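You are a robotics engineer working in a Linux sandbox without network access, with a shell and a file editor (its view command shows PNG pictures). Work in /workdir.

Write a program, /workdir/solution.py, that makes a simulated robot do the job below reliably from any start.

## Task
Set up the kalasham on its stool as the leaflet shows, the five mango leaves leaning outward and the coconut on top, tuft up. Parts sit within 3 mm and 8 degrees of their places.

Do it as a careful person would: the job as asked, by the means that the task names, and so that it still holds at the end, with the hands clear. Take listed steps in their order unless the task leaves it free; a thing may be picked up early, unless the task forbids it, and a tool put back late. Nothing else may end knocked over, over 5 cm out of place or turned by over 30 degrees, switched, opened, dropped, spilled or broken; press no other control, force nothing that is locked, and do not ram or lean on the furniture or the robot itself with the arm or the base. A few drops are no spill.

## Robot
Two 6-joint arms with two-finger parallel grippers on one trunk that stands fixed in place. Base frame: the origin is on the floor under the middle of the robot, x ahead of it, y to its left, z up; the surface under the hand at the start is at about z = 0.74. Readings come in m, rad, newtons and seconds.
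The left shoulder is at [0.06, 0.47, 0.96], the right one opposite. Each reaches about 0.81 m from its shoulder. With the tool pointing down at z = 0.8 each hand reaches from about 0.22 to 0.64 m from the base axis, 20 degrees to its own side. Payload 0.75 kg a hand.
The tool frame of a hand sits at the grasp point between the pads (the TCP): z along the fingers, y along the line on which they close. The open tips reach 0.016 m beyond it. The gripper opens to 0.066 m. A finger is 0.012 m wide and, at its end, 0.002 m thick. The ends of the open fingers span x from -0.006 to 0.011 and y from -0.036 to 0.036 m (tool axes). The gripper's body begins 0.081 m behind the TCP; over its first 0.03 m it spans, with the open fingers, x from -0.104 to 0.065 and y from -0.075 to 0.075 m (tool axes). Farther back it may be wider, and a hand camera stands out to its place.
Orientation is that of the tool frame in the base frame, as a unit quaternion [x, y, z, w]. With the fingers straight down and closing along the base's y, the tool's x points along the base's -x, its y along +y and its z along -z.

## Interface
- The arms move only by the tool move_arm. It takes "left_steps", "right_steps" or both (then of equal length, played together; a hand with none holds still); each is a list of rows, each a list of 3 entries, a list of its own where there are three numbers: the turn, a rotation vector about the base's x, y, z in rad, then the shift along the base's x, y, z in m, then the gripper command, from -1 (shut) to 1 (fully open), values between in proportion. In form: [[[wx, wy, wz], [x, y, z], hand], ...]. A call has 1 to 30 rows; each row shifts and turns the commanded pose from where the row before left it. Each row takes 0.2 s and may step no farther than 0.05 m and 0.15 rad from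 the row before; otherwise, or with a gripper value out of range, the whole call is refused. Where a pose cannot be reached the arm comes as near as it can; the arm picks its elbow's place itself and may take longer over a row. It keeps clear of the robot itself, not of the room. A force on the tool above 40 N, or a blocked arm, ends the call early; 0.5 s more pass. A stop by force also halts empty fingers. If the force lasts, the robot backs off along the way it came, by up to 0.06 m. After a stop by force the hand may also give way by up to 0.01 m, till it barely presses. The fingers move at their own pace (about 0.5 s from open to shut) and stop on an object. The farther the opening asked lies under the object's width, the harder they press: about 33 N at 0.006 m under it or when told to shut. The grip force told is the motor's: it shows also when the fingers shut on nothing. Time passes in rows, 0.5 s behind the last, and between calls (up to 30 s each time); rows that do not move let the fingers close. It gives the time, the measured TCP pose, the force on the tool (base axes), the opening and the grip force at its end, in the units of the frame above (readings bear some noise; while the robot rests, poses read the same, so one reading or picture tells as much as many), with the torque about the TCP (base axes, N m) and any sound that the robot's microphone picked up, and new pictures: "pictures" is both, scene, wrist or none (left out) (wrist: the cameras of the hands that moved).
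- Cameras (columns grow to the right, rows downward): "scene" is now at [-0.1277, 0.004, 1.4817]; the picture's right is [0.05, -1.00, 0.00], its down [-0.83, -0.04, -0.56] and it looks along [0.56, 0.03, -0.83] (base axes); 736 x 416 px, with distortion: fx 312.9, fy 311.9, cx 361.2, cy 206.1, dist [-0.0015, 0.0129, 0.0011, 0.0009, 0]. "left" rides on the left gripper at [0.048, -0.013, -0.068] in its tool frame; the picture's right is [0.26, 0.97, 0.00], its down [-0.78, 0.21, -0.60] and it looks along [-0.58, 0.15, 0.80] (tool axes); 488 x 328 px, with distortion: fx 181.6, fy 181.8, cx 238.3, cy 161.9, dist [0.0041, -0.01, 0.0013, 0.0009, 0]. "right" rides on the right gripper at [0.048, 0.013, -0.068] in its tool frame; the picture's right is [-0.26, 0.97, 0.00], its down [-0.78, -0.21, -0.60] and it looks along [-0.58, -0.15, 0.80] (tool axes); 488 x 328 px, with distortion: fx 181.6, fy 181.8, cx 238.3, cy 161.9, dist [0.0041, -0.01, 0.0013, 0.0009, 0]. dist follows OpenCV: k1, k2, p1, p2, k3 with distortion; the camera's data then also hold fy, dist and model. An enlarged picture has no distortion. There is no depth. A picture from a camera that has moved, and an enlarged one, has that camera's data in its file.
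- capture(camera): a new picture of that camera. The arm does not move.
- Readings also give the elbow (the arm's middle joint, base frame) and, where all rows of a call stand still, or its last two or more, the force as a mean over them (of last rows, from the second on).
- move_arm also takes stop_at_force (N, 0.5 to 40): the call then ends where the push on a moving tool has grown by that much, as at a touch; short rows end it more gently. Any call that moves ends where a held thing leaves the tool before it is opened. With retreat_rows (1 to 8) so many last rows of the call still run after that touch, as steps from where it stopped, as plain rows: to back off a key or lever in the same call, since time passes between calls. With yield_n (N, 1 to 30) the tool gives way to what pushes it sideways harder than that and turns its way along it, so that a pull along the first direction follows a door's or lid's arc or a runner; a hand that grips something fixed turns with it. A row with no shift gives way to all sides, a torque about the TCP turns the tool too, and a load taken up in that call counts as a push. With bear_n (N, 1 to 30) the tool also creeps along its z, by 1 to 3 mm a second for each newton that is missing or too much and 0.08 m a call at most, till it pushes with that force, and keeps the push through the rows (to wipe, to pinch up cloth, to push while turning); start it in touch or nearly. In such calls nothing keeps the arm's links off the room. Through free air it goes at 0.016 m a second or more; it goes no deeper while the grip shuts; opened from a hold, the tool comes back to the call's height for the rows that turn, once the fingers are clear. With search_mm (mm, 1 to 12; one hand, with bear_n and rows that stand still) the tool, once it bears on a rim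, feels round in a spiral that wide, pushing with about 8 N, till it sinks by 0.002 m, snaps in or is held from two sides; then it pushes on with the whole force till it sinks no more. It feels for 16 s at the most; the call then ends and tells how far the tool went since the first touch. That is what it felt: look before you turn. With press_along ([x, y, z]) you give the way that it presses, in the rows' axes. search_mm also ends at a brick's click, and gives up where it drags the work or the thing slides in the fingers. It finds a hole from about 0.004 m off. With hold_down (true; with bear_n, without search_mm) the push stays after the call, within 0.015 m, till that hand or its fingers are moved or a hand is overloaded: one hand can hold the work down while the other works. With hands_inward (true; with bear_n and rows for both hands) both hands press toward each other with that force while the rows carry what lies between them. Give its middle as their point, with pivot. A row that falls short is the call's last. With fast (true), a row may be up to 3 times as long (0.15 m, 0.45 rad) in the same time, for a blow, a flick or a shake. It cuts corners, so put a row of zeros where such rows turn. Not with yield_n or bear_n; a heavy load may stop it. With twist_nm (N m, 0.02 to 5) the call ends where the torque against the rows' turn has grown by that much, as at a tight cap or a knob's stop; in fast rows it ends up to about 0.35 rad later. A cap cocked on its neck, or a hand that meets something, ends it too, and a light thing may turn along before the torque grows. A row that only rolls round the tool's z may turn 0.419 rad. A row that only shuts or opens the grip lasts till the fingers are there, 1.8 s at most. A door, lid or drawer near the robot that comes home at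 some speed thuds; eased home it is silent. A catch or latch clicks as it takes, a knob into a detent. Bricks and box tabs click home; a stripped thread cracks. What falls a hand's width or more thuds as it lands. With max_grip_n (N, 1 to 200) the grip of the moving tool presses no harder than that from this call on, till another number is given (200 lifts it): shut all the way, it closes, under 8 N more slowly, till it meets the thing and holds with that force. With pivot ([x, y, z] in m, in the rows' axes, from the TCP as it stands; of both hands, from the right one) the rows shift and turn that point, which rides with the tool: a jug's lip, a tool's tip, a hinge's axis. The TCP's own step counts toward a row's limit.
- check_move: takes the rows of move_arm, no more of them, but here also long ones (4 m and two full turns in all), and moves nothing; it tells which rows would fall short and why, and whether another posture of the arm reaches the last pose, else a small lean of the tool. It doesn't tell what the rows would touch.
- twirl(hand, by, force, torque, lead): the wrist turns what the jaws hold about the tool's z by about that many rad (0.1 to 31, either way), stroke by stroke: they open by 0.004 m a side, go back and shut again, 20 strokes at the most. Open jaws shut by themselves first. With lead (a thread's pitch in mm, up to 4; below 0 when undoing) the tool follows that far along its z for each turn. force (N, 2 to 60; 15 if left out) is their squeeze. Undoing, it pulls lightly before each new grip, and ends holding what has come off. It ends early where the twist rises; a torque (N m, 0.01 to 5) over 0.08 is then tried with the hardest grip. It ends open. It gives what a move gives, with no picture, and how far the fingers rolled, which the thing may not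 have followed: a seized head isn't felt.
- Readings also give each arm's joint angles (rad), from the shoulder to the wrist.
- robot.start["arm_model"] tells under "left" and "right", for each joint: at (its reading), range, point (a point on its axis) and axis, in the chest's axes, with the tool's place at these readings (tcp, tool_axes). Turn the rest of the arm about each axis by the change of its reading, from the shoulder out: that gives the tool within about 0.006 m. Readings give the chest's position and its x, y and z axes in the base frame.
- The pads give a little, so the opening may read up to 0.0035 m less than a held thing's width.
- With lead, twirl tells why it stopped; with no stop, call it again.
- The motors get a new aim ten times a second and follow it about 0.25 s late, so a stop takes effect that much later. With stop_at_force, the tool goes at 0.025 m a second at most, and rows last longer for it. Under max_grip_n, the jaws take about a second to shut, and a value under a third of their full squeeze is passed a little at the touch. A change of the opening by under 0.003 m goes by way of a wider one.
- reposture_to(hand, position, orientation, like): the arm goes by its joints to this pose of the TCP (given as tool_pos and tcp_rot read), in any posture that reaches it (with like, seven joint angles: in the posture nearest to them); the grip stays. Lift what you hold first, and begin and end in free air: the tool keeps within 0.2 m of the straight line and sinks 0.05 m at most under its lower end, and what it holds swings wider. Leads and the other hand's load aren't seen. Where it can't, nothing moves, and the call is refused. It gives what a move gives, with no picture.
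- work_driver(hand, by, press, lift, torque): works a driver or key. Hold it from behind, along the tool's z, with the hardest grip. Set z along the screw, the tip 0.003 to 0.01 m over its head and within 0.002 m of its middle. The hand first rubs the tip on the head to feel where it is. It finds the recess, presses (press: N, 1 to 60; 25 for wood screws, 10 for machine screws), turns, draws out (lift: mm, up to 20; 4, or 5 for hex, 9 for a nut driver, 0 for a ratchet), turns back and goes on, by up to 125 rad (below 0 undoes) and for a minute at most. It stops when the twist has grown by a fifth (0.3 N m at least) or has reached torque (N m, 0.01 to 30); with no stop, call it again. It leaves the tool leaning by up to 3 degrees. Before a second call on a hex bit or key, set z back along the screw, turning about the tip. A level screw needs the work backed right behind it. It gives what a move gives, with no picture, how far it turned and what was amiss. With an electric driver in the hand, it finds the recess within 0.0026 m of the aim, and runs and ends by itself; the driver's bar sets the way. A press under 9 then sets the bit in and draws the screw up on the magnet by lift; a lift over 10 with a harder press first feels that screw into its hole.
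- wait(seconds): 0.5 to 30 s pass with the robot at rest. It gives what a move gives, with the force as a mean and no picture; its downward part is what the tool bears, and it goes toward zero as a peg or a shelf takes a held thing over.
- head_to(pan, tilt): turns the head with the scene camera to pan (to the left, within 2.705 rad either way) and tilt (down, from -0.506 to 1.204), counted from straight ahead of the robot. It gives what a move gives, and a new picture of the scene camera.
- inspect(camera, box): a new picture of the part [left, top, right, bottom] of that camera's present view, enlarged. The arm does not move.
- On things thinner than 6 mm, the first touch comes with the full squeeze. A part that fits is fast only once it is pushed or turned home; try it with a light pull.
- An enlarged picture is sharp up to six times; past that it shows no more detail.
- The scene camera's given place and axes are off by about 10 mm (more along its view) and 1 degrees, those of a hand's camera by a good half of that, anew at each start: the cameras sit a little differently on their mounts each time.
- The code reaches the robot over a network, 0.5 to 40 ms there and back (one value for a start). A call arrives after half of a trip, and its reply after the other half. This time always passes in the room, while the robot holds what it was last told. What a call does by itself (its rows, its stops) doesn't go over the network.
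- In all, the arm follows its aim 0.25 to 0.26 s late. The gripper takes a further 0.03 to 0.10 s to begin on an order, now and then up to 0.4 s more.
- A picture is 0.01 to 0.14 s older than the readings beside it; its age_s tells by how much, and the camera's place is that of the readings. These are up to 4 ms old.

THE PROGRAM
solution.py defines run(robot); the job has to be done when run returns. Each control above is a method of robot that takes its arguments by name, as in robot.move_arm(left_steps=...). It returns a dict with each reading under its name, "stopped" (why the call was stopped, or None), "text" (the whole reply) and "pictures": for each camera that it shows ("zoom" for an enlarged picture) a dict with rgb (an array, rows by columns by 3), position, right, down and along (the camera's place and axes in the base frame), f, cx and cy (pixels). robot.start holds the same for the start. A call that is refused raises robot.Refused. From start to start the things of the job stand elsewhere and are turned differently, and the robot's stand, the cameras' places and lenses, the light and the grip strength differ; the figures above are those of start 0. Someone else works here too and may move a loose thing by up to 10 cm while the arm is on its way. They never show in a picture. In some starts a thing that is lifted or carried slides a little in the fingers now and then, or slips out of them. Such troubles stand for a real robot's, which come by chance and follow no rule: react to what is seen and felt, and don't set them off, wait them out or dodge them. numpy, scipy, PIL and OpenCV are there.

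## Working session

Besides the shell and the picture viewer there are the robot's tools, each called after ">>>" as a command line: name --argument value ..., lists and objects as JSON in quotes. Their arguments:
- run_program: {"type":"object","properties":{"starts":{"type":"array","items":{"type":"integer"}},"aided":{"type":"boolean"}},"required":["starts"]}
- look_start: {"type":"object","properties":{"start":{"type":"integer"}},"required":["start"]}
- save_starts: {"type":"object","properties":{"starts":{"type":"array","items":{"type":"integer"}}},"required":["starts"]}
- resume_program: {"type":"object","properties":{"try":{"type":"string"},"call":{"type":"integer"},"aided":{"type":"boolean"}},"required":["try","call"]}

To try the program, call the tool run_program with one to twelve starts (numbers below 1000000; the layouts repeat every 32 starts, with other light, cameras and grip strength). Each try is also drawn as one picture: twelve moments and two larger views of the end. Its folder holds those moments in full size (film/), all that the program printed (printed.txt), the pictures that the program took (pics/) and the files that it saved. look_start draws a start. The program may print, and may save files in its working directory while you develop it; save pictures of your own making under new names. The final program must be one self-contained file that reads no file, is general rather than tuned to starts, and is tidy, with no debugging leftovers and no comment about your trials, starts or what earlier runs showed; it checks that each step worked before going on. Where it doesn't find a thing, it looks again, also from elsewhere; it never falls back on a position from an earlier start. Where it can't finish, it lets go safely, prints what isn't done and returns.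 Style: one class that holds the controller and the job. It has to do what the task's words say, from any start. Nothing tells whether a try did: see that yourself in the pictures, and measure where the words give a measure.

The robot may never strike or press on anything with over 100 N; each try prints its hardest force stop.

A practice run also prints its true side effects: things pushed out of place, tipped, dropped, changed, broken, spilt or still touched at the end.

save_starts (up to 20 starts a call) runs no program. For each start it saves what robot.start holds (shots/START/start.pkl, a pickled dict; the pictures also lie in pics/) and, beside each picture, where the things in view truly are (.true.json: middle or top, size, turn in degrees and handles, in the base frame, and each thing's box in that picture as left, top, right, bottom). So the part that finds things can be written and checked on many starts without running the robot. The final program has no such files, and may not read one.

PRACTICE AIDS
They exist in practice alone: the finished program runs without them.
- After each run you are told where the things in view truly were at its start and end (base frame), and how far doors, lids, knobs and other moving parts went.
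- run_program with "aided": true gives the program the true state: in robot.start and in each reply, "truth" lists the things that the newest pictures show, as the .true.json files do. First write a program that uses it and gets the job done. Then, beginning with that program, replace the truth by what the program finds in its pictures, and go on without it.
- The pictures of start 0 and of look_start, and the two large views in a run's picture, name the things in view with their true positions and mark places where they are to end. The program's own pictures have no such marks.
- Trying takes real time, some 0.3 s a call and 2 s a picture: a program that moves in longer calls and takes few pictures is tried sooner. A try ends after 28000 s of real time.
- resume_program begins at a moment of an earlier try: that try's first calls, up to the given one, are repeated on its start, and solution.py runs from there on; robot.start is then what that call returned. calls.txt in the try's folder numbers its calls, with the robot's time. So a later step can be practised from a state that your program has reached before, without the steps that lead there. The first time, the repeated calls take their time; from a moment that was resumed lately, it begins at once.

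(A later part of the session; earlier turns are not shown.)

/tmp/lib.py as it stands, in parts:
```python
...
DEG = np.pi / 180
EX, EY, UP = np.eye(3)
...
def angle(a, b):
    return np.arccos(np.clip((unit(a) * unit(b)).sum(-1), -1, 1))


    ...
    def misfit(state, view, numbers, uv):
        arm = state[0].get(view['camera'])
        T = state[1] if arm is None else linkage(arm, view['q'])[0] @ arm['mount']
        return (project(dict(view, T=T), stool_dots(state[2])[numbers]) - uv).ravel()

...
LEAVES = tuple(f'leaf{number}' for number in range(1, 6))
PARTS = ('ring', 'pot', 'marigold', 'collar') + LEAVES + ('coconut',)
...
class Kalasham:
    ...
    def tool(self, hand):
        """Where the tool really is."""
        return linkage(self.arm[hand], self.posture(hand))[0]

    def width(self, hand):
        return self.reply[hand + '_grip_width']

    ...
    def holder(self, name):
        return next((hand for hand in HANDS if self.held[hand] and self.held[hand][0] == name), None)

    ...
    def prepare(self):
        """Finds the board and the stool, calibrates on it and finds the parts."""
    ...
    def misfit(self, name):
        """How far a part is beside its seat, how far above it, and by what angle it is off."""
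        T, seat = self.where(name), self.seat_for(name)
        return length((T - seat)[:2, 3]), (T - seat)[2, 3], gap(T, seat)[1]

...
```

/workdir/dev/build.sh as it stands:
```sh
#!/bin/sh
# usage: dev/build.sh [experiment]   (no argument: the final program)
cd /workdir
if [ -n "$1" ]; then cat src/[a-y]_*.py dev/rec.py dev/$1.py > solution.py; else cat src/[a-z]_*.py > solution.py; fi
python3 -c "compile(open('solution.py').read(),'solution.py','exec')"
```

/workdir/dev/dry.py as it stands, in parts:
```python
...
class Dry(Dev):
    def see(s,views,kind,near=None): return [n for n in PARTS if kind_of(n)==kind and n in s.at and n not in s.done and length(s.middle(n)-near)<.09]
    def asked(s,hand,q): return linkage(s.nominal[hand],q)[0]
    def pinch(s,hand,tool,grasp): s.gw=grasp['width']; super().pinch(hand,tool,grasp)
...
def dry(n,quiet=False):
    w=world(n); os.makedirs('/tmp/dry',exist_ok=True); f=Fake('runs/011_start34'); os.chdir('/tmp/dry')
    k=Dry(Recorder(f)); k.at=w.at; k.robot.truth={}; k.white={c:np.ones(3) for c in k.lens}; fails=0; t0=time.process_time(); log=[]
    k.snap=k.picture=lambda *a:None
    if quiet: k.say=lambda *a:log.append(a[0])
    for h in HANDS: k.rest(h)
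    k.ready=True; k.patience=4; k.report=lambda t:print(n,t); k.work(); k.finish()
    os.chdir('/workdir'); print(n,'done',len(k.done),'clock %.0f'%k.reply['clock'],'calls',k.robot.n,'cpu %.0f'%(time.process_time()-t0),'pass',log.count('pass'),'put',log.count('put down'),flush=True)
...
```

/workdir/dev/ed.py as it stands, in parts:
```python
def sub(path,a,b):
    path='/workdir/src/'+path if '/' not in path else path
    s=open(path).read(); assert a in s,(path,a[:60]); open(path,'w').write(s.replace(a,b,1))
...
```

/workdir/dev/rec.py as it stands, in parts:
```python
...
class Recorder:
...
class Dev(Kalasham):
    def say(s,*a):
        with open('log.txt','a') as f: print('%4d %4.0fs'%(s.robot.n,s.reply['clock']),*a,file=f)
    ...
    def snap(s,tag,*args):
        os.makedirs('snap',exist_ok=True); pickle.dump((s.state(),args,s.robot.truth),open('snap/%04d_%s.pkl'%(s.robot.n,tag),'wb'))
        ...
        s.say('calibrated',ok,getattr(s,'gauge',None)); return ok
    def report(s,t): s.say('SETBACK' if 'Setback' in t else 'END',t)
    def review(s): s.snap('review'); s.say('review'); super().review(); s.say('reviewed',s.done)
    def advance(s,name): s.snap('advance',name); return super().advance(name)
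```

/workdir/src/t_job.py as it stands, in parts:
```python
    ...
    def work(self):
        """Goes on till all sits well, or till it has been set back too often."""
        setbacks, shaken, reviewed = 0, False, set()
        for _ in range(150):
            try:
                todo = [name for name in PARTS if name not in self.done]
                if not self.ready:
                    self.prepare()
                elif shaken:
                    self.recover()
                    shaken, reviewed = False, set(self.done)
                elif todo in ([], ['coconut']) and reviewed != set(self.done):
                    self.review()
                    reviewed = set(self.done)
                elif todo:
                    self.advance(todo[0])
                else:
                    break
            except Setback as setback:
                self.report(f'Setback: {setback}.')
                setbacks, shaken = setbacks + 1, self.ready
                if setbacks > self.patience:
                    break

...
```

```bash
cd /workdir; head -60 /tmp/dry/log.txt
```

```text
   6   11s approach right ring w7 tip [-5. 32.  1.] cost 0.3
   9   14s   fit ring 1.00 1.00/25 1.00/25 moved 0.0mm 0.0° err[-116 -150   -1] tilt 13/0
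  11   17s   settle x1 [-0. -0.  0.]
  13   19s   grip right miss [-0. -0.  0.] -> [-0. -0.  0.] w 8.0 F 0.0 lean 18
  16   22s   load ring 1.00 1.00/25 1.00/25 tries 1 shift [-0. -0.  0.] turn [-0. -0. -0.] w 8.0 err[-116 -150   59] tilt 13/0
  17   24s   posts 1
  17   24s place right ring
  18   25s   settle x1 [ 0. -0. -0.]
  22   30s   fit ring 1.00 1.00/25 1.00/25 1.00/25 moved 0.0mm 0.0° err[  49 -180   48] tilt 1/0
  22   30s   fit stool 1.00 1.00/25 1.00/25 1.00/25 moved 0.0mm 0.0° err[-55  16   0] tilt 0/0
  23   31s   settle x1 [0. 0. 0.]
  26   31s   fit ring 1.00 1.00/25 1.00/25 1.00/25 moved 0.0mm 0.0° err[  49 -180   34] tilt 1/0
  26   31s   fit stool 1.00 1.00/25 1.00/25 1.00/25 moved 0.0mm 0.0° err[-55  16   0] tilt 0/0
  30   33s   fit ring 1.00 1.00/25 1.00/25 1.00/25 moved 0.0mm 0.0° err[  47 -182   22] tilt 1/0
  30   33s   fit stool 1.00 1.00/25 1.00/25 1.00/25 moved 0.0mm 0.0° err[-55  16   0] tilt 0/0
  30   33s   misfit ring [-1.3 -1.2 -1.5] 0.6°
  32   35s   settle x1 [0. 0. 0.]
  35   35s   fit ring 1.00 1.00/25 1.00/25 1.00/25 moved 0.0mm 0.0° err[  49 -180   34] tilt 1/0
  35   35s   fit stool 1.00 1.00/25 1.00/25 1.00/25 moved 0.0mm 0.0° err[-55  16   0] tilt 0/0
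  39   37s   fit ring 1.00 1.00/25 1.00/25 1.00/25 moved 0.0mm 0.0° err[  47 -182   22] tilt 1/0
  39   37s   fit stool 1.00 1.00/25 1.00/25 1.00/25 moved 0.0mm 0.0° err[-55  16   0] tilt 0/0
  39   37s   misfit ring [-1.3 -1.2 -1.5] 0.6°
  41   39s   settle x1 [0. 0. 0.]
  44   39s   fit ring 1.00 1.00/25 1.00/25 1.00/25 moved 0.0mm 0.0° err[  49 -180   34] tilt 1/0
  44   39s   fit stool 1.00 1.00/25 1.00/25 1.00/25 moved 0.0mm 0.0° err[-55  16   0] tilt 0/0
  48   41s   fit ring 1.00 1.00/25 1.00/25 1.00/25 moved 0.0mm 0.0° err[  47 -182   22] tilt 1/0
  48   41s   fit stool 1.00 1.00/25 1.00/25 1.00/25 moved 0.0mm 0.0° err[-55  16   0] tilt 0/0
  48   41s   misfit ring [-1.3 -1.2 -1.5] 0.6°
  50   43s   settle x1 [0. 0. 0.]
  53   43s   fit ring 1.00 1.00/25 1.00/25 1.00/25 moved 0.0mm 0.0° err[  49 -180   34] tilt 1/0
  53   43s   fit stool 1.00 1.00/25 1.00/25 1.00/25 moved 0.0mm 0.0° err[-55  16   0] tilt 0/0
  57   45s   fit ring 1.00 1.00/25 1.00/25 1.00/25 moved 0.0mm 0.0° err[  47 -182   22] tilt 1/0
  57   45s   fit stool 1.00 1.00/25 1.00/25 1.00/25 moved 0.0mm 0.0° err[-55  16   0] tilt 0/0
  57   45s   misfit ring [-1.3 -1.2 -1.5] 0.6°
  59   47s   settle x1 [-0. -0. -0.]
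  62   47s   fit ring 1.00 1.00/25 1.00/25 1.00/25 moved 0.0mm 0.0° err[  49 -180   34] tilt 1/0
  62   47s   fit stool 1.00 1.00/25 1.00/25 1.00/25 moved 0.0mm 0.0° err[-55  16   0] tilt 0/0
  66   49s   fit ring 1.00 1.00/25 1.00/25 1.00/25 moved 0.0mm 0.0° err[  47 -182   22] tilt 1/0
  66   49s   fit stool 1.00 1.00/25 1.00/25 1.00/25 moved 0.0mm 0.0° err[-55  16   0] tilt 0/0
  66   49s   misfit ring [-1.3 -1.2 -1.5] 0.6°
  68   51s   settle x1 [-0. -0. -0.]
  71   51s   fit ring 1.00 1.00/25 1.00/25 1.00/25 moved 0.0mm 0.0° err[  49 -180   34] tilt 1/0
  71   51s   fit stool 1.00 1.00/25 1.00/25 1.00/25 moved 0.0mm 0.0° err[-55  16   0] tilt 0/0
  75   53s   fit ring 1.00 1.00/25 1.00/25 1.00/25 moved 0.0mm 0.0° err[  47 -182   22] tilt 1/0
  75   53s   fit stool 1.00 1.00/25 1.00/25 1.00/25 moved 0.0mm 0.0° err[-55  16   0] tilt 0/0
  75   53s   misfit ring [-1.3 -1.2 -1.5] 0.6°
  77   55s   settle x1 [ 0. -0.  0.]
  80   55s   fit ring 1.00 1.00/25 1.00/25 1.00/25 moved 0.0mm 0.0° err[  49 -180   34] tilt 1/0
  80   55s   fit stool 1.00 1.00/25 1.00/25 1.00/25 moved 0.0mm 0.0° err[-55  16   0] tilt 0/0
  84   57s   fit ring 1.00 1.00/25 1.00/25 1.00/25 moved 0.0mm 0.0° err[  47 -182   22] tilt 1/0
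  84   57s   fit stool 1.00 1.00/25 1.00/25 1.00/25 moved 0.0mm 0.0° err[-55  16   0] tilt 0/0
  84   57s   misfit ring [-1.3 -1.2 -1.5] 0.6°
  86   59s   settle x1 [0. 0. 0.]
  89   59s   fit ring 1.00 1.00/25 1.00/25 1.00/25 moved 0.0mm 0.0° err[  49 -180   34] tilt 1/0
  89   59s   fit stool 1.00 1.00/25 1.00/25 1.00/25 moved 0.0mm 0.0° err[-55  16   0] tilt 0/0
  93   61s   fit ring 1.00 1.00/25 1.00/25 1.00/25 moved 0.0mm 0.0° err[  47 -182   22] tilt 1/0
  93   61s   fit stool 1.00 1.00/25 1.00/25 1.00/25 moved 0.0mm 0.0° err[-55  16   0] tilt 0/0
  93   61s   misfit ring [-1.3 -1.2 -1.5] 0.6°
  95   63s   settle x1 [-0. -0.  0.]
  98   63s   fit ring 1.00 1.00/25 1.00/25 1.00/25 moved 0.0mm 0.0° err[  49 -180   34] tilt 1/0
```

```bash
cd /workdir; export OMP_NUM_THREADS=1 OPENBLAS_NUM_THREADS=1; python3 - <<'E'
p='dev/dry.py'; s=open(p).read()
s=s.replace("    def asked(s,hand,q)","    def misfit(s,name): a,b,c=super().misfit(name); return max(a-.001,0),b,c\n    def asked(s,hand,q)")
open(p,'w').write(s)
E
rm -f /tmp/dry/log.txt; time python3 dev/dry.py 0 2>&1 | tail -20;  grep -v "fit\|settle" /tmp/dry/log.txt | head -120
```

```text
0 The kalasham is set up.
0 done 10 clock 555 calls 419 cpu 32 pass 0 put 0
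   6   11s approach right ring w7 tip [-5. 32.  1.] cost 0.3
  13   19s   grip right miss [-0. -0.  0.] -> [-0. -0.  0.] w 8.0 F 0.0 lean 18
  16   22s   load ring 1.00 1.00/25 1.00/25 tries 1 shift [-0. -0.  0.] turn [-0. -0. -0.] w 8.0 err[-116 -150   59] tilt 13/0
  17   24s   posts 1
  17   24s place right ring
  31   34s   grip right miss [0. 0. 0.] -> [0. 0. 0.] w 18.0 F 0.0 lean 30
  35   35s SEATED ring [0. 0.]
  40   47s approach left pot w3 tip [-27.   0.  90.] cost 0.0
  48   59s   grip left miss [-0. -0.  0.] -> [-0. -0.  0.] w 3.0 F 0.0 lean 34
  51   61s   load pot 1.00 1.00/25 1.00/25 tries 1 shift [ 0. -0. -0.] turn [ 0. -0. -0.] w 3.0 err[157 100  60] tilt 0/0
  54   63s   load pot 1.00 1.00/25 1.00/25 tries 1 shift [-0.  0. -0.] turn [ 0. -0.  0.] w 3.0 err[129 -71  81] tilt 0/0
  54   63s   posts 1
  54   63s place left pot
  68   72s   grip left miss [-0.  0.  0.] -> [-0.  0.  0.] w 13.0 F 0.0 lean 34
  72   74s SEATED pot [0. 0.]
  77   83s approach left marigold w16 tip [21. 36. -5.] cost 0.2
  84   93s   grip left miss [ 0.  0. -0.] -> [ 0.  0. -0.] w 16.0 F 0.0 lean 20
  87   95s   load marigold 1.00 1.00/25 1.00/25 tries 1 shift [-0. -0.  0.] turn [0. 0. 0.] w 16.0 err[38 36 60] tilt 0/0
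  88  101s   posts 1
  88  101s place left marigold
  99  112s   grip left miss [ 0. -0. -0.] -> [ 0. -0. -0.] w 26.0 F 0.0 lean 20
 103  113s SEATED marigold 
 108  125s approach right collar w9 tip [44.  2. 25.] cost 0.2
 115  136s   grip right miss [-0. -0.  0.] -> [-0. -0.  0.] w 9.0 F 0.0 lean 30
 118  138s   load collar 1.00 1.00/25 1.00/25 tries 1 shift [-0. -0.  0.] turn [-0. -0. -0.] w 9.0 err[-53  16  60] tilt 0/0
 122  145s   load collar 1.00 1.00/25 1.00/25 tries 1 shift [ 0.  0. -0.] turn [-0.  0. -0.] w 9.0 err[ 68 208 171] tilt 0/0
 122  145s   posts 1
 122  145s place right collar
 136  155s   grip right miss [ 0. -0.  0.] -> [ 0. -0.  0.] w 19.0 F 0.0 lean 30
 140  157s SEATED collar [0. 0.]
 145  168s approach right leaf5 w2 tip [ 9.  6. 39.] cost 0.1
 152  177s   grip right miss [-0.  0. -0.] -> [-0.  0. -0.] w 2.0 F 0.0 lean 49
 155  179s   load leaf5 1.00 1.00/25 1.00/25 tries 1 shift [ 0.  0. -0.] turn [-0.  0. -0.] w 2.0 err[70 -5 82] tilt 64/58
 156  183s   posts 1
 156  183s place right leaf5
 168  195s   grip right miss [ 0. -0.  0.] -> [ 0. -0.  0.] w 12.0 F 0.0 lean 89
 171  196s SEATED leaf5 
 176  211s approach right leaf4 w34 tip [23.  0. 47.] cost 1.0
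 183  219s   grip right miss [0. 0. 0.] -> [0. 0. 0.] w 34.1 F 0.0 lean 9
 186  222s   load leaf4 1.00 1.00/25 1.00/25 tries 1 shift [-0.  0. -0.] turn [ 0. -0. -0.] w 34.1 err[ 10 -10  60] tilt 55/55
 188  229s   posts 1
 188  229s place right leaf4
 203  239s   grip right miss [ 0. -0.  0.] -> [ 0. -0.  0.] w 44.1 F 0.0 lean 49
 207  240s SEATED leaf4 
 212  249s approach right leaf2 w2 tip [ 9. -6. 39.] cost 0.1
 219  259s   grip right miss [-0.  0. -0.] -> [-0.  0. -0.] w 2.0 F 0.0 lean 45
 222  261s   load leaf2 1.00 1.00/25 1.00/25 tries 1 shift [-0.  0. -0.] turn [-0. -0. -0.] w 2.0 err[-79  42  66] tilt 66/58
 223  265s   posts 1
 223  265s place right leaf2
 239  279s   grip right miss [-0.  0. -0.] -> [-0.  0. -0.] w 12.0 F 0.0 lean 89
 243  280s SEATED leaf2 
 248  294s approach right leaf1 w34 tip [19.  0. 45.] cost 7.4
 255  303s   grip right miss [-0.  0. -0.] -> [-0.  0. -0.] w 34.1 F 0.0 lean 5
 263  309s   load leaf1 1.00 1.00/25 1.00/25 tries 1 shift [ 0. -0.  0.] turn [ 0. -0.  0.] w 34.1 err[-30  80 106] tilt 0/66
 263  309s pass right
 264  312s approach left leaf1 w2 tip [10. -5. 41.] cost 0.1
 271  323s   grip left miss [0. 0. 0.] -> [0. 0. 0.] w 2.0 F 0.0 lean 76
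 272  324s   grip right miss [ 0. -0. -0.] -> [ 0. -0. -0.] w 46.1 F 0.0 lean 54
 276  328s   load leaf1 1.00 1.00/25 1.00/25 tries 1 shift [ 0. -0. -0.] turn [0. 0. 0.] w 2.0 err[  2 -65 146] tilt 59/55
 276  328s pass left
 277  332s approach right leaf1 w2 tip [28.  5. 61.] cost 0.4
 284  342s   grip right miss [-0.  0.  0.] -> [-0.  0.  0.] w 2.0 F 0.0 lean 95
 285  343s   grip left miss [-0.  0. -0.] -> [-0.  0. -0.] w 14.0 F 0.0 lean 84
 289  349s   load leaf1 1.00 1.00/25 1.00/25 tries 1 shift [-0.  0.  0.] turn [ 0. -0.  0.] w 2.0 err[ 45 -45 181] tilt 61/55
 291  360s   posts 2
 291  360s place right leaf1
 311  390s   grip right miss [ 0. -0. -0.] -> [ 0. -0. -0.] w 12.0 F 0.0 lean 69
 316  397s SEATED leaf1 
 321  409s approach right leaf3 w2 tip [42.  0. 74.] cost 2.0
 329  422s   grip right miss [-0. -0. -0.] -> [-0. -0. -0.] w 2.0 F 0.0 lean 25
 332  424s   load leaf3 1.00 1.00/25 1.00/25 tries 1 shift [-0. -0. -0.] turn [-0.  0. -0.] w 2.0 err[ 3 19 69] tilt 85/66
 332  424s pass right
 335  437s approach left leaf3 w2 tip [20. -4. 53.] cost 1.1
 342  447s   grip left miss [0. 0. 0.] -> [0. 0. 0.] w 2.0 F 0.0 lean 90
 343  448s   grip right miss [-0.  0.  0.] -> [-0.  0.  0.] w 14.0 F 0.0 lean 88
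 347  453s   load leaf3 1.00 1.00/25 1.00/25 tries 1 shift [-0. -0. -0.] turn [0. 0. 0.] w 2.0 err[  8 154 247] tilt 31/55
 348  456s   posts 1
 348  456s place left leaf3
 360  468s   grip left miss [-0. -0. -0.] -> [-0. -0. -0.] w 12.0 F 0.0 lean 67
 363  469s SEATED leaf3 
 363  469s review
 366  477s   posts 2
 372  490s reviewed ['ring', 'pot', 'marigold', 'collar', 'leaf5', 'leaf4', 'leaf2', 'leaf1', 'leaf3']
 375  495s approach left coconut w28 tip [  9.  -0. 114.] cost 0.0
 382  503s   grip left miss [ 0. -0. -0.] -> [ 0. -0. -0.] w 28.0 F 0.0 lean 75
 385  505s   load coconut 1.00 1.00/25 1.00/25 tries 1 shift [ 0. -0. -0.] turn [-0.  0.  0.] w 28.0 err[ 88 135  51] tilt 0/0
 389  512s   load coconut 1.00 1.00/25 1.00/25 tries 1 shift [-0.  0.  0.] turn [-0.  0.  0.] w 28.0 err[-103 -172  178] tilt 0/0
 389  512s   posts 1
 389  512s place left coconut
 404  524s   grip left miss [-0. -0.  0.] -> [-0. -0.  0.] w 38.0 F 0.0 lean 75
 408  525s SEATED coconut [0. 0.]
 408  525s review
 411  535s   posts 2
 419  555s reviewed ['ring', 'pot', 'marigold', 'collar', 'leaf5', 'leaf4', 'leaf2', 'leaf1', 'leaf3', 'coconut']
real	0m33.757s
user	0m33.175s
sys	0m0.559s
```

```bash
cd /workdir; python3 - <<'E'
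import sys; sys.path.insert(0,'/workdir/dev')
from ed import *
print(open('dev/ed.py').read())
E
cat dev/log.sh dev/brief.sh dev/fits.py dev/tools.py dev/snap.py
```

```text
def sub(path,a,b):
    path='/workdir/src/'+path if '/' not in path else path
    s=open(path).read(); assert a in s,(path,a[:60]); open(path,'w').write(s.replace(a,b,1))
def between(path,a,b,new):
    path='/workdir/src/'+path if '/' not in path else path
    s=open(path).read(); i=s.index(a); j=s.index(b,i) if b else len(s); open(path,'w').write(s[:i]+new+s[j:])

#!/bin/sh
# usage: dev/log.sh run from to [exclude]
awk -v a=$2 -v b=$3 '{n=($1=="!!")?$3:$1} n+0>=a && n+0<=b' /workdir/runs/$1/log.txt | grep -vE "${4:-^$}" | cut -c1-${W:-150} | sed 's/  */ /g'
#!/bin/sh
# usage: dev/brief.sh run [pattern]
for d in /workdir/runs/$1_start*; do echo "== $d"; grep -E "${2:-approach|load|misfit|SEATED|SETBACK|!!|pass|put|cpu}" $d/log.txt | cut -c1-150; done
"usage: fits.py scale run call call ... -> /tmp/v.png"
import sys,glob,cv2,numpy as np
scale=float(sys.argv[1]); I=[]
for a in sys.argv[2:]:
    if '_' in a: run=a; continue
    for f in sorted(glob.glob('/workdir/runs/%s/fits/%04d_*.jpg'%(run,int(a)))):
        im=cv2.imread(f); cv2.putText(im,run[-4:]+' '+a,(4,16),0,.55,(255,255,255),1); I.append(im)
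w=max(i.shape[1] for i in I); I=[np.pad(i,((0,0),(0,w-i.shape[1]),(0,0))) for i in I]; c=2 if len(I)>1 and w<700 else 1; I+=[0*I[0]]*(-len(I)%c)
cv2.imwrite('/tmp/v.png',cv2.resize(np.vstack([np.hstack(I[i:i+c]) for i in range(0,len(I),c)]),None,fx=scale,fy=scale,interpolation=cv2.INTER_AREA))
import pickle, time, glob, sys, os
_src=''.join(open(f).read() for f in sorted(glob.glob('/workdir/src/[a-y]_*.py'))); open('/tmp/lib.py','w').write(_src); exec(compile(_src,'/tmp/lib.py','exec'))
np.set_printoptions(precision=3, suppress=True, linewidth=170)
from mont import mont
def overlay(view,items,s=2,crop=None,pad=15):
    im=cv2.resize(np.ascontiguousarray(view['rgb'][...,::-1]),None,fx=s,fy=s,interpolation=cv2.INTER_CUBIC); al=[]
    for k,(shape,T) in enumerate(items):
        P,uv,n,kind=outline(view,shape,T,[it for j,it in enumerate(items) if j!=k]); al.append(uv)
        for p,nn,kk in zip(uv,n,kind):
            q=(p+0.5)*s-0.5
            cv2.circle(im,tuple(int(x*16) for x in q),16,[(255,255,0),(255,0,255),(255,255,255)][min(kk,2)],-1,cv2.LINE_AA,4)
            if kk==1 and crop=='n': cv2.line(im,tuple(int(x) for x in q),tuple(int(x) for x in q+nn*6),(255,0,255))
    if crop and sum(len(a) for a in al):
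        a=np.vstack(al); c=(a.min(0)+a.max(0))/2; h=(a.max(0)-a.min(0)).max()/2+pad
        im=cv2.getRectSubPix(im,(int(2*h*s),int(2*h*s)),tuple(map(float,c*s)))
    return im
def geo_views():
    V,X,tr=pickle.load(open('/workdir/dev/geo.pkl','rb'))
    return {k:dict(rgb=v['rgb'],T=frame(v['R'],v['C']),f=v['f'],c=v['c'],blind=[],doubt=doubt(0.5*MM,0.15*DEG)) for k,v in V.items()},tr
def shapefit(make,params,sig,T,views,rounds=5,spread=None):
    "params: dict name->value/tuple; sig: same keys -> sd"
    keys=list(params); sizes=[np.size(params[k]) for k in keys]
    x0=np.concatenate([np.ravel(params[k]) for k in keys]).astype(float); sg=np.concatenate([np.broadcast_to(np.ravel(sig[k]),n) for k,n in zip(keys,sizes)]).astype(float)
    def un(x): return {k:(tuple(v) if np.ndim(params[k]) else v[0]) for k,v in zip(keys,np.split(x,np.cumsum(sizes)[:-1]))}
    x=x0.copy(); spread=doubt(2*MM,2*DEG) if spread is None else spread
    (r,),views=fit([(make(**un(x)),T,spread)],views); T=r['T']; ux=np.zeros(len(x)); up=np.zeros(6+6*len(views))
    for it in range(rounds):
        width=max(1.0,4-it*0.6); sh=make(**un(x)); alt=[make(**un(x+np.eye(len(x))[j]*0.02)) for j in range(len(x))]
        A=[];b=[];W=[]; c=carry(T,sh['middle'])
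        for k,v in enumerate(views):
            eye=into(T,v['T'][:3,3]); Pall=sh['edges'](eye)[0]
            P,uv,n,kind=outline(v,sh,T); idx=cKDTree(Pall).query(into(T,P))[1]
            off,st=nearest_edges(edge_strength(v,uv,n,kind,int(width*2.5)+2),width)
            M=normal_motion(v,P,n,c); J=np.zeros((len(P),len(x)+6+6*len(views)))
            for j,a in enumerate(alt):
                Pa=a['edges'](eye)[0]
                if len(Pa)!=len(Pall): Pa=Pa[cKDTree(Pa).query(Pall)[1]]
                J[:,j]=(M[:,:3]*((Pa-Pall)[idx]@T[:3,:3].T)).sum(1)/0.02*sg[j]
            J[:,len(x):len(x)+6]=M@spread; J[:,len(x)+6+6*k:len(x)+12+6*k]=-M@v['doubt']
            A.append(J);b.append(off);W.append(st)
        A=np.vstack(A);b=np.concatenate(b);W=np.concatenate(W); step=np.zeros(A.shape[1]); u=np.r_[ux,up]
        for _ in range(5):
            w=W/(1+((b-A@step)/(0.6*width))**2)**2; N=(A.T*w)@A+np.eye(len(u)); step=np.linalg.solve(N,(A.T*w)@b-u)
        ux+=step[:len(x)]; up+=step[len(x):]; x=x0+ux*sg; m=spread@step[len(x):len(x)+6]; T=shifted(turned(T,m[3:],c),m[:3])
        for k,v in enumerate(views):
            m=v['doubt']@step[len(x)+6+6*k:len(x)+12+6*k]; v['T']=shifted(turned(v['T'],m[3:],c),m[:3])
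    sd=np.sqrt(np.diag(np.linalg.inv(N)))[:len(x)]*sg
    for k,a,s in zip(keys,np.split(x,np.cumsum(sizes)[:-1]),np.split(sd,np.cumsum(sizes)[:-1])): print(k,np.round(a,2),'+-',np.round(s,2))
    print('inliers',np.mean((np.abs(b)<1)&(W>0)),'pose',T[:3,3],np.degrees(rotvec(T[:3,:3])))
    return make(**un(x)),T,views

def load_log(folder):
    "[(name,kw,reply)]; pictures hold their file name"
    out=[]; f=open(folder+'/log.pkl','rb'); names=sorted(glob.glob(folder+'/pics/*_zoom.png'),key=lambda x:int(os.path.basename(x).split('_')[0]))
    while True:
        try: out.append(pickle.load(f))
        except Exception: break
    Z=[r['pictures']['zoom'] for n,kw,r in out if n=='inspect']
    for p,name in zip(Z[::-1],names[::-1]): p['file']=name
    for c,p in out[0][2]['pictures'].items(): p['file']=f'{folder}/pics/000_{c}.png'
    return out
def with_rgb(r):
    r=dict(r); r['pictures']={c:dict(p,rgb=cv2.imread(p['file'])[...,::-1].copy()) for c,p in r['pictures'].items()}; return r
def survey_of(folder):
    L=load_log(folder); Z=[]
    for n,(name,kw,r) in enumerate(L):
        if name=='inspect' and kw['camera']=='scene':
            p=with_rgb(r)['pictures']['zoom']; Z.append(dict(lens_view(p,camera_frame(p)),camera='scene',blind=[]))
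        elif Z: break
    tiles=[z for z in Z if abs(z['f']/Z[0]['f']-1)<0.02]
    return mosaic(tiles),Z[len(tiles)],L[0][2].get('truth')
def tr(truth,name): return [t for t in truth if name in t['name']]
class Replay:
    "A robot that only holds the start of a log."
    def __init__(s,L): s.start=with_rgb(L[0][2])
def views_of(folder,k=None):
    "all zoom views of a log, with the arm readings beside them: [(call, view, reply)]"
    L=load_log(folder); k=k or Kalasham(Replay(L)); out=[]; last=L[0][2]
    for n,(name,kw,r) in enumerate(L):
        if name=='inspect':
            p=with_rgb(r)['pictures']['zoom']; cam=kw['camera']; k.reply=last
            v=dict(lens_view(p,k.head),camera=cam,blind=[])
            if cam!='scene':
                v['q']=k.posture(cam); v['T']=linkage(k.arm[cam],v['q'])[0]@k.arm[cam]['mount']; v['q0']=k.posture(cam)
            out.append((n,v,last))
        elif 'left_tool_pos' in r: last=r
    return k,L,out
def recal(folder):
    "replays the calibration of a run; gives k, log, views (with calibrated frames)"
    k,L,V=views_of(folder); st=tr(L[0][2]['truth'],'stool')[0]; S=frame(spin(2,st['yaw']*DEG),np.r_[st['centre'][:2],STOOL_TOP]); sg=[]; head=k.head
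    def fix(v): v['T']=k.head if v['camera']=='scene' else linkage(k.arm[v['camera']],v['q'])[0]@k.arm[v['camera']]['mount']
    i0=[i for i,(n,v,r) in enumerate(V) if v['camera']!='scene'][0]
    for n,v,r in V[i0-1:i0+16]:
        fix(v); m=match_dots(v,S,0.06)
        if m is not None: sg.append((v,*m)); k.arm,k.head,S,mis=calibrated(sg,k.mount,head,S)
    for n,v,r in V: fix(v)
    k.at['stool']=S; print('misfit',mis.round(1)); return k,L,V
"restores the program's state at a snapshot of a run"
import tools
from tools import *
exec(compile(open('/workdir/dev/rec.py').read(),'rec.py','exec'),tools.__dict__)
from tools import Dev, drawn, TRUE
from functools import cache
SHAPES=make_shapes(); GRASPS={k:make_grasps(k,SHAPES[k]) for k in SEATS}
log_of=cache(load_log)
class Again:
    "gives the logged replies again"
    def __init__(s,folder,n,truth): s.L=log_of(folder); s.n=n; s.truth=truth; s.start=s.L[0][2]
    def __getattr__(s,name):
        def call(**kw):
            s.n+=1; assert s.L[s.n][0]==name,(s.n,name); r=with_rgb(s.L[s.n][2]); s.truth=r.get('truth') or s.truth; return r
        return call
class Off(Dev):
    def say(s,*a): s.lines.append(' '.join(map(str,a))); s.loud and print(s.lines[-1])
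    def snap(s,*a): pass
    def picture(s,tag,names,views):
        items=[(s.shape(n),s.where(n)) for n in names if n in s.at or s.holder(n)]
        if items and s.draw: s.shots.append(np.hstack([drawn(v,items) for v in views]))
    def unpacked(s,d):
        v=dict(d,blind=[(s.shapes[x] if isinstance(x,str) else getattr(tools,x[0])(*x[1:]),T) for x,T in d['blind']])
        if 'rgb' not in v: v['rgb']=cv2.imread(s.robot.L[d['call']][2]['pictures']['zoom']['file'])[...,::-1].copy()
        return v
def restore(file,loud=True,draw=True):
    folder=os.path.dirname(os.path.dirname(file)); state,args,*truth=pickle.load(open(file,'rb')); k=Off.__new__(Off); k.tried=[]; k.astray={}; k.__dict__.update(state)
    k.shapes,k.grasps,k.loud,k.draw,k.lines,k.shots=SHAPES,GRASPS,loud,draw,[],[]; k.robot=Again(folder,int(os.path.basename(file)[:4]),truth[0] if truth else [])
    return k,args
def snaps(run,pat='*'): return sorted(glob.glob(f'/workdir/runs/{run}/snap/{pat}.pkl'))
def sheet(ims,cols=2,path='/tmp/v.png',scale=1):
    h=max(i.shape[0] for i in ims); w=max(i.shape[1] for i in ims); ims=[np.pad(i,((0,h-i.shape[0]),(0,w-i.shape[1]),(0,0))) for i in ims]; ims+=[0*ims[0]]*(-len(ims)%cols)
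    cv2.imwrite(path,cv2.resize(np.vstack([np.hstack(ims[i:i+cols]) for i in range(0,len(ims),cols)]),None,fx=scale,fy=scale,interpolation=cv2.INTER_AREA))
```

```bash
cd /workdir; cat src/c_solids.py
```

```text
# ---------------------------------------------------------------- solids
# A solid is a dict: "distance" (signed, from points in its frame), "edges" (what an eye at a given
# place sees of it: points, tangents and kinds), "skin" (points on it), "middle", "reach" and
# maybe "rough" (how far its outline strays).

PLAIN, GREEN, VEIN = 0, 1, 2
TABLE, FELT = 0.74, 0.749
EMPTY, WIDEST = 0.0004, 0.066
WORK_AREA = np.array([(x, y, z) for x in (0.19, 0.88) for y in (-0.58, 0.58) for z in (TABLE, 0.88)])


def box_distance(P, middle, half):
    d = np.abs(P - middle) - half
    return length(np.maximum(d, 0)) + np.minimum(np.maximum(np.maximum(d[..., 0], d[..., 1]), d[..., 2]), 0)


def box_skin(middle, half, pitch):
    grid = np.meshgrid(*[np.linspace(-h, h, int(2 * h / pitch) + 2) for h in half], indexing='ij')
    P = np.stack(grid, -1).reshape(-1, 3)
    return P[(np.abs(P) > np.array(half) - 1e-9).any(1)] + middle


def resample(line, count):
    line = np.asarray(line, float)
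    s = np.r_[0, np.cumsum(length(np.diff(line, axis=0)))]
    return np.column_stack([np.interp(np.linspace(0, s[-1], count), s, c) for c in line.T])


def stroke(line, count, kind=PLAIN):
    """Edge samples along a polyline, without its very ends."""
    P = resample(line, count + 1)
    return (P[1:] + P[:-1]) / 2, unit(P[1:] - P[:-1]), np.full(count, kind)


def circle(radius, z, count=48, middle=(0, 0, 0)):
    a = np.arange(count) * 2 * np.pi / count
    return radius * heading(a) + z * UP + middle, heading(a + np.pi / 2), np.full(count, PLAIN)


def joined(strokes):
    return tuple(np.concatenate(part) for part in zip(*strokes))


def solid(distance, edges, skin):
    middle = (skin.min(0) + skin.max(0)) / 2
    sparse = skin[np.unique(np.rint(skin / (9 * MM)) @ [1e6, 1e3, 1], return_index=True)[1]]
    return dict(distance=distance, edges=edges, skin=skin, sparse=sparse, middle=middle, reach=length(skin - middle).max(),
                corners=box_skin(middle, skin.max(0) - middle, 9.0))


def lathe(outline, creases, flanks):
    """A turned solid from its closed (r, z) outline, its sharp circles and its smooth outer flanks."""
    outline = np.array(outline, float)
    cell, low = 0.25 * MM, outline[:, 1].min() - 20 * MM
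    size = ((outline.max(0) + 20 * MM - [0, low]) / cell).astype(int)
    mask = np.zeros(size[::-1], np.uint8)
    cv2.fillPoly(mask, [np.round((outline - [0, low]) / cell * 16).astype(np.int32)], 1, shift=4)
    table = (distance_transform_edt(1 - mask) - distance_transform_edt(mask) + mask) * cell

    def distance(P):
        at = np.stack([np.hypot(P[..., 0], P[..., 1]), P[..., 2] - low], -1) / cell
        inside = np.clip(at, 0, size - 1)
        i = np.rint(inside).astype(int)
        return table[i[..., 1], i[..., 0]] + length(at - inside) * cell * 0.7

    fixed = [circle(r, z) for r, z in creases]
    sides = [stroke(np.array(line, float), 120)[:2] for line in flanks]

    def edges(eye):
        found = list(fixed)
        for P, T in sides:
            c = np.clip((P[:, 0] - T[:, 0] * (P[:, 1] - eye[2]) / T[:, 1]) / max(np.hypot(*eye[:2]), 1e-6), -1, 1)
            a = np.arccos(c)
            steps = np.hypot(length(np.diff(P, axis=0)), P[1:, 0] * np.diff(a)) * (np.abs(c[1:] + c[:-1]) < 2)
            s = np.r_[0, np.cumsum(steps)]
            r, z, tr, tz, a = (np.interp(np.arange(MM, s[-1], 2.7 * MM), s, x) for x in (*P.T, *T.T, a))
            for sign in (-1, 1):
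                out = heading(bearing(eye) + sign * a)
                points = r[:, None] * out + z[:, None] * UP
                normal = tz[:, None] * out - tr[:, None] * UP
                found.append((points, unit(np.cross(normal, points - eye)), np.full(len(r), PLAIN)))
        return joined(found)

    ring = resample(np.vstack([outline, outline[:1]]), int(length(np.diff(outline, axis=0)).sum() / (5 * MM)) + 2)
    skin = np.vstack([circle(r, z, int(r * 2 * np.pi / (5 * MM)) + 1)[0] for r, z in ring])
    return solid(distance, edges, skin)


def smooth(points, count=40):
    """A rounded curve through a few (r, z) points."""
    points = np.array(points, float)
    s = np.r_[0, np.cumsum(length(np.diff(points, axis=0)))]
    return CubicSpline(s, points)(np.linspace(0, s[-1], count))


def rectangle(half_x, half_y, z, counts, x=0.0):
    corners = np.array([[-1, -1], [1, -1], [1, 1], [-1, 1], [-1, -1]]) * [half_x, half_y] + [x, 0]
    return [stroke([[*a, z], [*b, z]], counts[i % 2]) for i, (a, b) in enumerate(zip(corners, corners[1:]))]


def make_collar(flange=52.5, under=16.0, deck=19.0, cup=(29.7, 26.4, 24.0), bore=(20.1, 14.0), spigot=22.6,
                at=44.45, half=(4.5, 7.2), top=33.0):
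    outline = [(bore[0], 0), (spigot, 0), (spigot, under), (flange, under), (flange, deck), (cup[0], deck),
               (cup[0], cup[2]), (cup[1], cup[2]), bore]
    body = lathe(np.array(outline) * MM,
                 np.array([(flange, under), (flange, deck), (cup[0], cup[2]), (cup[1], cup[2]), (bore[0], 0),
                           (spigot, 0)]) * MM, [])
    turns = [rot(UP * k * 72 * DEG) for k in range(5)]
    middle, size = np.array([at, 0, (deck + top) / 2]) * MM, np.array([*half, (top - deck) / 2]) * MM
    lines = rectangle(*half, top, (4, 6), at)
    lines += [stroke([(at + i * half[0], j * half[1], deck + 1), (at + i * half[0], j * half[1], top - 1)], 5)
              for i in (-1, 1) for j in (-1, 1)]
    P, T, kind = joined(lines)
    sockets = [(P @ R.T * MM, T @ R.T, kind) for R in turns]

    def distance(P):
        a = wrap(np.arctan2(P[..., 1], P[..., 0]), 72 * DEG)
        r = np.hypot(P[..., 0], P[..., 1])
        folded = np.stack([r * np.cos(a), r * np.sin(a), P[..., 2]], -1)
        return np.minimum(body['distance'](P), box_distance(folded, middle, size))

    skin = np.vstack([body['skin']] + [box_skin(middle, size, 5 * MM) @ R.T for R in turns])
    return solid(distance, lambda eye: joined([body['edges'](eye)] + sockets), skin)


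def make_leaf(stem=(1.45, 4.1, 24.8), span=92.8, lean=(29.5, 44.7, 57.6), fold=(0.11, 0.45), vein=0.8,
              widths=(5.5, 9.45, 12.2, 15.75, 17.3, 16.1, 12.9, 7.9, 1.0)):
    """The stem stands on the origin along z; the blade leans toward x, its rims folded up a little."""
    s = np.linspace(0, 1, 161)
    tilt = np.polyval(np.polyfit([0, 0.5, 1], lean, 2), s) * DEG
    along = np.column_stack([np.sin(tilt), 0 * s, np.cos(tilt)])
    outward = np.cross(EY, along)
    spine = (stem[2] * UP + np.vstack([[0, 0, 0], np.cumsum(along[1:] + along[:-1], 0) * span / 320])) * MM
    half = PchipInterpolator([0, 0.06, 0.125, 0.25, 0.4, 0.55, 0.7, 0.85, 1], widths)(s) * MM
    size = np.array([stem[0], stem[1], stem[2] / 2]) * MM
    grid = np.stack(np.meshgrid(*[np.arange(-40, 130) * MM] * 2, indexing='ij'), -1)
    nearest = cKDTree(spine[:, ::2]).query(grid)[1]

    def surface(i, y):
        return spine[i] + y[:, None] * EY - fold[0] * np.abs(y)[:, None] * outward[i]

    def distance(P):
        cell = np.clip(P[..., ::2] / MM + 40.5, 0, 169).astype(int)
        i = nearest[cell[..., 0], cell[..., 1]]
        d, y = P - spine[i], np.abs(P[..., 1])
        beside = np.maximum(y - half[i], np.abs((d * along[i]).sum(-1)) - 1.2 * MM)
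        above = np.abs((d * outward[i]).sum(-1) + fold[0] * np.minimum(y, half[i])) - 0.9 * MM
        blade = np.hypot(np.maximum(above, 0), np.maximum(beside, 0)) + np.minimum(np.maximum(above, beside), 0)
        return np.minimum(blade, box_distance(P, size[2] * UP, size))

    def edges(eye):
        found = []
        i = np.arange(0, 161, 5)
        for side in (1, -1):
            rim = surface(i, side * half[i])
            normal = outward[i] + side * fold[0] * EY
            facing = np.sign(((rim - eye) * normal).sum(1))
            flank = np.sign((rim - eye) @ EY * side)
            P, T, kind = stroke(rim + (facing * flank)[:, None] * normal * fold[1] * MM, 30, GREEN)
            found.append((P, T * (side * np.interp(np.linspace(0, 160, 30), i, facing))[:, None], kind))
        P, T, kind = stroke(spine[8:140] - vein * MM * outward[8:140], 16, VEIN)
        seen = (unit(eye - P) * np.cross(T, EY)).sum(1) > 0.25
        found.append((P[seen], T[seen], kind[seen]))
        near = np.sign(eye[:2] + 1e-9)
        for corner in (near * [1, -1], near * [-1, 1]):
            found.append(stroke([[*(corner * size[:2]), 3 * MM], [*(corner * size[:2]), 2 * size[2] - MM]], 14))
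        foot = near[0] * np.sign(eye[2] + 1e-9) * size[0] * 0.5
        found.append(stroke([[foot, -size[1] * 0.7, 0], [foot, size[1] * 0.7, 0]], 4))
        return joined(found)

    rows = [(i, y) for i in range(0, 161, 5) for y in np.linspace(-half[i], half[i], int(half[i] / (1.5 * MM)) + 2)]
    blade = surface(*[np.array(column) for column in zip(*rows)])
    stalk = box_skin(size[2] * UP, size, 4 * MM)
    return dict(solid(distance, edges, np.vstack([blade, stalk])), spine=spine, along=along, half=half, blade=blade,
                stalk=stalk)


def make_ring(outer=35.0, inner=30.0, half=11.0, bevel=1.2):
    """The origin is in its middle."""
    outline = [(inner, -half), (outer - bevel, -half), (outer, bevel - half), (outer, half - bevel), (outer - bevel, half),
               (inner, half)]
    creases = [(inner, -half), (inner, half), (outer, bevel - half), (outer, half - bevel)]
    return lathe(np.array(outline) * MM, np.array(creases) * MM, [np.array([(outer, 2 - half), (outer, half - 2)]) * MM])


def make_pot(foot=(26.0, 4.0), belly=(32.2, 39.8, 47.7, 49.9, 45.8, 36.9, 30.1), neck=(27.5, 27.5), lip=34.2,
             mouth=(31.05, 24.5, 91.7), top=99.0):
    side = smooth(np.column_stack([belly + neck, (5, 14, 28, 43, 58, 69, 75, 81, 89)]))
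    outline = np.vstack([[(0, 0), (foot[0], 0), foot], side, [(lip, top), (mouth[0], top), mouth[1:], (mouth[1], 78),
                                                               (44, 50), (40, 22), (24, 5), (0, 5)]])
    return lathe(outline * MM, np.array([(lip, top), (mouth[0], top), mouth[1:]]) * MM, [side * MM])


def make_marigold(radius=43.8, tube=8.0):
    """The origin is in its middle."""
    a = np.linspace(-np.pi, np.pi, 61)
    shape = lathe(np.column_stack([radius + tube * np.cos(a), tube * np.sin(a)]) * MM, [], [])

    def edges(eye):
        P, T, kind = circle(radius * MM, 0, 60)
        out = unit(np.cross(T, P - eye)) * tube * MM
        return joined([(P + out, T, kind), (P - out, T, kind)])

    return dict(shape, edges=edges, rough=0.9 * MM)


def make_coconut(body=(12.4, 24.4, 35.1, 40.9, 40.8, 35.3, 27.6, 17.6), tuft=(14.6, 14.0, 14.2, 13.4), top=136.0):
    side = smooth(np.column_stack([body + tuft, (0, 8, 21, 38, 53, 68, 81, 93, 103, 113, 123, top - 3)]), 60)
    outline = np.vstack([[(0, 0)], side, [(tuft[-1] - 4, top), (0, top)]])
    return dict(lathe(outline * MM, [], [side * MM]), rough=0.35 * MM)


def make_block(half, middle=(0, 0, 0), pitch=6 * MM):
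    half, middle = np.array(half) * MM, np.array(middle) * MM
    lines = []
    for axis in range(3):
        for signs in ([1, 1], [1, -1], [-1, 1], [-1, -1]):
            ends = [middle + half * np.insert(signs, axis, end) for end in (-1, 1)]
            lines.append(stroke(ends, int(min(2 * half[axis] / pitch, 60)) + 1))
    lines = joined(lines)
    return solid(lambda P: box_distance(P, middle, half), lambda eye: lines, box_skin(middle, half, pitch))


def make_stool(side=144.0, slab=19.5, recess=35.6, depth=6.0):
    """The origin is in the middle of its top."""
    top = make_block((side / 2, side / 2, slab / 2), (0, 0, -slab / 2))
    whole = make_block((side / 2, side / 2, 15), (0, 0, -15))
    lines = joined([top['edges'](None), circle(recess * MM, 0), circle(recess * MM, -depth * MM)])

    def distance(P):
        hollow = np.minimum(recess * MM - length(P[..., :2]), P[..., 2] + depth * MM)
        return np.maximum(whole['distance'](P), hollow)

    return solid(distance, lambda eye: lines, whole['skin'])


# The gripper's parts in the tool's frame, in mm. A finger's y counts from its pad.
FINGER = np.array([(x, y, z) for xs, ys, z in (((-3, 9), (0, 2), 16), ((-29, 35), (2, 25), -52), ((-30, 33), (2, 27), -81))
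                   for x in xs for y in ys]) * MM
FINGER_FACES = np.unique(ConvexHull(FINGER).equations.round(6), axis=0)
HOUSING = np.array([((0, 0, -94), (24, 76, 13)), ((48, 0, -78), (17, 23, 13)), ((-65, 0, -124), (39, 24, 24)),
                    ((0, 0, -163), (34, 32, 58))]) * MM


def finger_distance(P, opening):
    P = np.stack([P[..., 0], np.abs(P[..., 1]) - opening / 2, P[..., 2]], -1)
    return (P @ FINGER_FACES[:, :3].T + FINGER_FACES[:, 3]).max(-1)


@cache
def finger_skin():
    """Points on a finger, close together at its tip."""
    rows = []
    for z in 16 * MM - 97 * MM * np.linspace(0, 1, 17) ** 1.7:
        corners = np.column_stack([np.interp(-z, -FINGER[::4, 2], FINGER[k::4, axis]) for k in (0, 1, 3, 2, 0)
                                   for axis in range(3)]).reshape(5, 3)
        rows += [np.linspace(a, b, int(length(b - a) / (5 * MM - z / 10)) + 1, endpoint=False)
                 for a, b in zip(corners, corners[1:])]
    return np.vstack(rows)


def make_fingers(opening):
    skin = finger_skin() + EY * opening / 2
    return dict(solid(lambda P: finger_distance(P, opening), None, np.vstack([skin, skin * [1, -1, 1]])), halo=2 * MM)


@cache
def make_housing():
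    return dict(solid(lambda P: np.min([box_distance(P, *box) for box in HOUSING], 0), None,
                      np.vstack([box_skin(*box, 15 * MM) for box in HOUSING])), halo=5 * MM)


@cache
def gripper_probes(size=16):
    """Bunches of points on the shut gripper, how each bunch moves as it opens, and the room each point should have."""
    def bunches(P):
        if len(P) <= size:
            return [np.resize(P, (size, 3))]
        P = P[np.argsort(P[:, np.ptp(P, axis=0).argmax()], kind='stable')]
        return bunches(P[:len(P) // 2]) + bunches(P[len(P) // 2:])

    finger = np.array(bunches(finger_skin()))
    housing = np.vstack([bunches(box_skin(*box, 18 * MM)) for box in HOUSING])
    margin = np.interp(-finger[..., 2], [-16 * MM, 0, 70 * MM], [0, 0.7 * MM, 6 * MM])
    return (np.vstack([finger, finger * [1, -1, 1], housing]),
            np.repeat([EY / 2, -EY / 2, 0 * EY], [len(finger), len(finger), len(housing)], 0),
            np.vstack([margin, margin, np.full(housing.shape[:2], 9 * MM)]))


def gripper_room(T, opening, things, cap=14 * MM):
    """For each tool frame, the room that the gripper has beyond what it should have, up to cap."""
    P, moves, margin = gripper_probes()
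    apart = np.multiply.outer(np.broadcast_to(opening, len(T)), moves)
    middles = P.mean(1)
    extent = (length(P - middles[:, None]) + margin).max(1)
    at_middles = room(carry(T, middles + apart), things, cap + extent.max())
    free = np.minimum(at_middles.min(1) - margin.mean(1)[at_middles.argmin(1)], cap)
    i, j = np.nonzero((at_middles - extent < free[:, None]) & (free[:, None] > -6 * MM))
    closer = room(carry(T[i], P[j] + apart[i, j][:, None]), things, cap + margin.max()) - margin[j]
    np.minimum.at(free, i, closer.min(1))
    return free


def make_limb(a, b, radius=36 * MM):
    def distance(P):
        share = np.clip((P - a) @ (b - a) / length(b - a) ** 2, 0, 1)
        return length(P - a - share[..., None] * (b - a)) - radius

    corners = box_skin(0, np.full(3, radius), 1)
    return dict(solid(distance, None, np.vstack([a + corners, b + corners])), halo=5 * MM)


def make_shapes():
    return dict(
        ring=make_ring(), pot=make_pot(), marigold=make_marigold(), collar=make_collar(), leaf=make_leaf(),
        coconut=make_coconut(), stool=make_stool(),
        table=make_block((500, 620, 50), (275, 0, -59), 0.5), wall=make_block((1000, 50, 900), (0, -652, 0), 0.5),
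        board=make_block((160, 390, 4.5), (0, 0, -4.5), 12 * MM), rack=make_block((15, 122, 8.5), (20, -260, 8.5)),
        stand=make_ring(34.0, 26.0, 9.0), leaflet=dict(make_block((3, 210, 149), (3, 0, 149), 12 * MM), page=True),
        trunk=make_block((150, 600, 440), (0, 0, 440), 0.5))


def room(P, things, cap=30 * MM):
    """Distance from each point to the nearest of the things (solid, frame); farther than cap counts as cap."""
    flat = P.reshape(-1, 3)
    columns, out = np.ascontiguousarray(flat.T), np.full(len(flat), cap)
    least, most = columns.min(1, initial=9), columns.max(1, initial=-9)
    for shape, T in things:
        corners = carry(T, shape['corners'])
        low, high = corners.min(0) - cap, corners.max(0) + cap
        if (low > most).any() or (high < least).any():
            continue
        near = np.flatnonzero(((columns > low[:, None]) & (columns < high[:, None])).all(0))
        if len(near):
            out[near] = np.minimum(out[near], shape['distance']((flat.take(near, 0) - T[:3, 3]) @ T[:3, :3]))
    return out.reshape(P.shape[:-1])


def lowered(shape, T, way, things, start=25 * MM):
    """The frame moved along a downward way, from a little above, until the solid rests on one of the things."""
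    P = carry(T, shape['skin'])
    P = P[P[:, 2] < P[:, 2].min() + 25 * MM]
    way = way / max(-way[2], 0.3)
    steps = np.arange(-start, 2 * start, 3 * MM)
    gaps = room(P[::len(P) // 200 + 1] + steps[:, None, None] * way, things, 6 * MM).min(1)
    free = np.flatnonzero((gaps[:-1] > 0) & (gaps[1:] <= 0))
    if not len(free):
        return T
    i = free[np.abs(steps[free]).argmin()]
    return shifted(T, (steps[i] + 3 * MM * gaps[i] / (gaps[i] - gaps[i + 1])) * way)
```

```bash
cd /workdir; cat > dev/t3.py <<'E'
def run(robot):
    k=Dev(Recorder(robot)); t0=time.process_time()
    k.prepare(); k.say({n:'%.0f'%(angle(T[:3,2],UP)/DEG) for n,T in k.at.items() if n in PARTS})
    def attempt(f,*a):
        try: return f(*a)
        except Setback as e: k.report('Setback: %s'%e)
    for name in [n for n in LEAVES if n in k.at and k.at[n][2,2]>0.9][:1]+['coconut']*int('coconut' in k.at and k.at['coconut'][2,2]<0.8):
        for trial in range(2):
            found=attempt(k.locate,name)
            if not found: break
            name=max(found,key=lambda n:k.at[n][2,2]); k.snap('advance',name)
            attempt(k.take,name); h=k.holder(name)
            if h:
                attempt(k.put_down,h); attempt(k.rest,h); attempt(k.locate,name); break
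    k.say('cpu',time.process_time()-t0)
E
python3 - <<'E'
import sys; sys.path.insert(0,'/workdir/dev')
from ed import *
sub('t_job.py',"            except Setback as setback:\n","            except (Setback, LookupError, ValueError) as setback:\n")
sub('/workdir/dev/rec.py',"    def report(s,t): s.say('SETBACK' if 'Setback' in t else 'END',t)","""    def report(s,t):
        s.say('SETBACK' if 'Setback' in t else 'END',t)
        if sys.exc_info()[0] not in(None,Setback): s.say('!! CRASH',traceback.format_exc())
    def play(s,hand,way,still=0,**o):
        super().play(hand,way,still,**o)
        if sys._getframe(1).f_code.co_name=='draw_out': s.say('  draw',(s.tool(hand)[:3,3]*1000).round(1),s.reply[hand+'_contact_force'],s.reply[hand+'_finger_force'],'w %.1f'%(s.width(hand)*1000))""")
E
dev/build.sh t3
```

```text
(no output)
```

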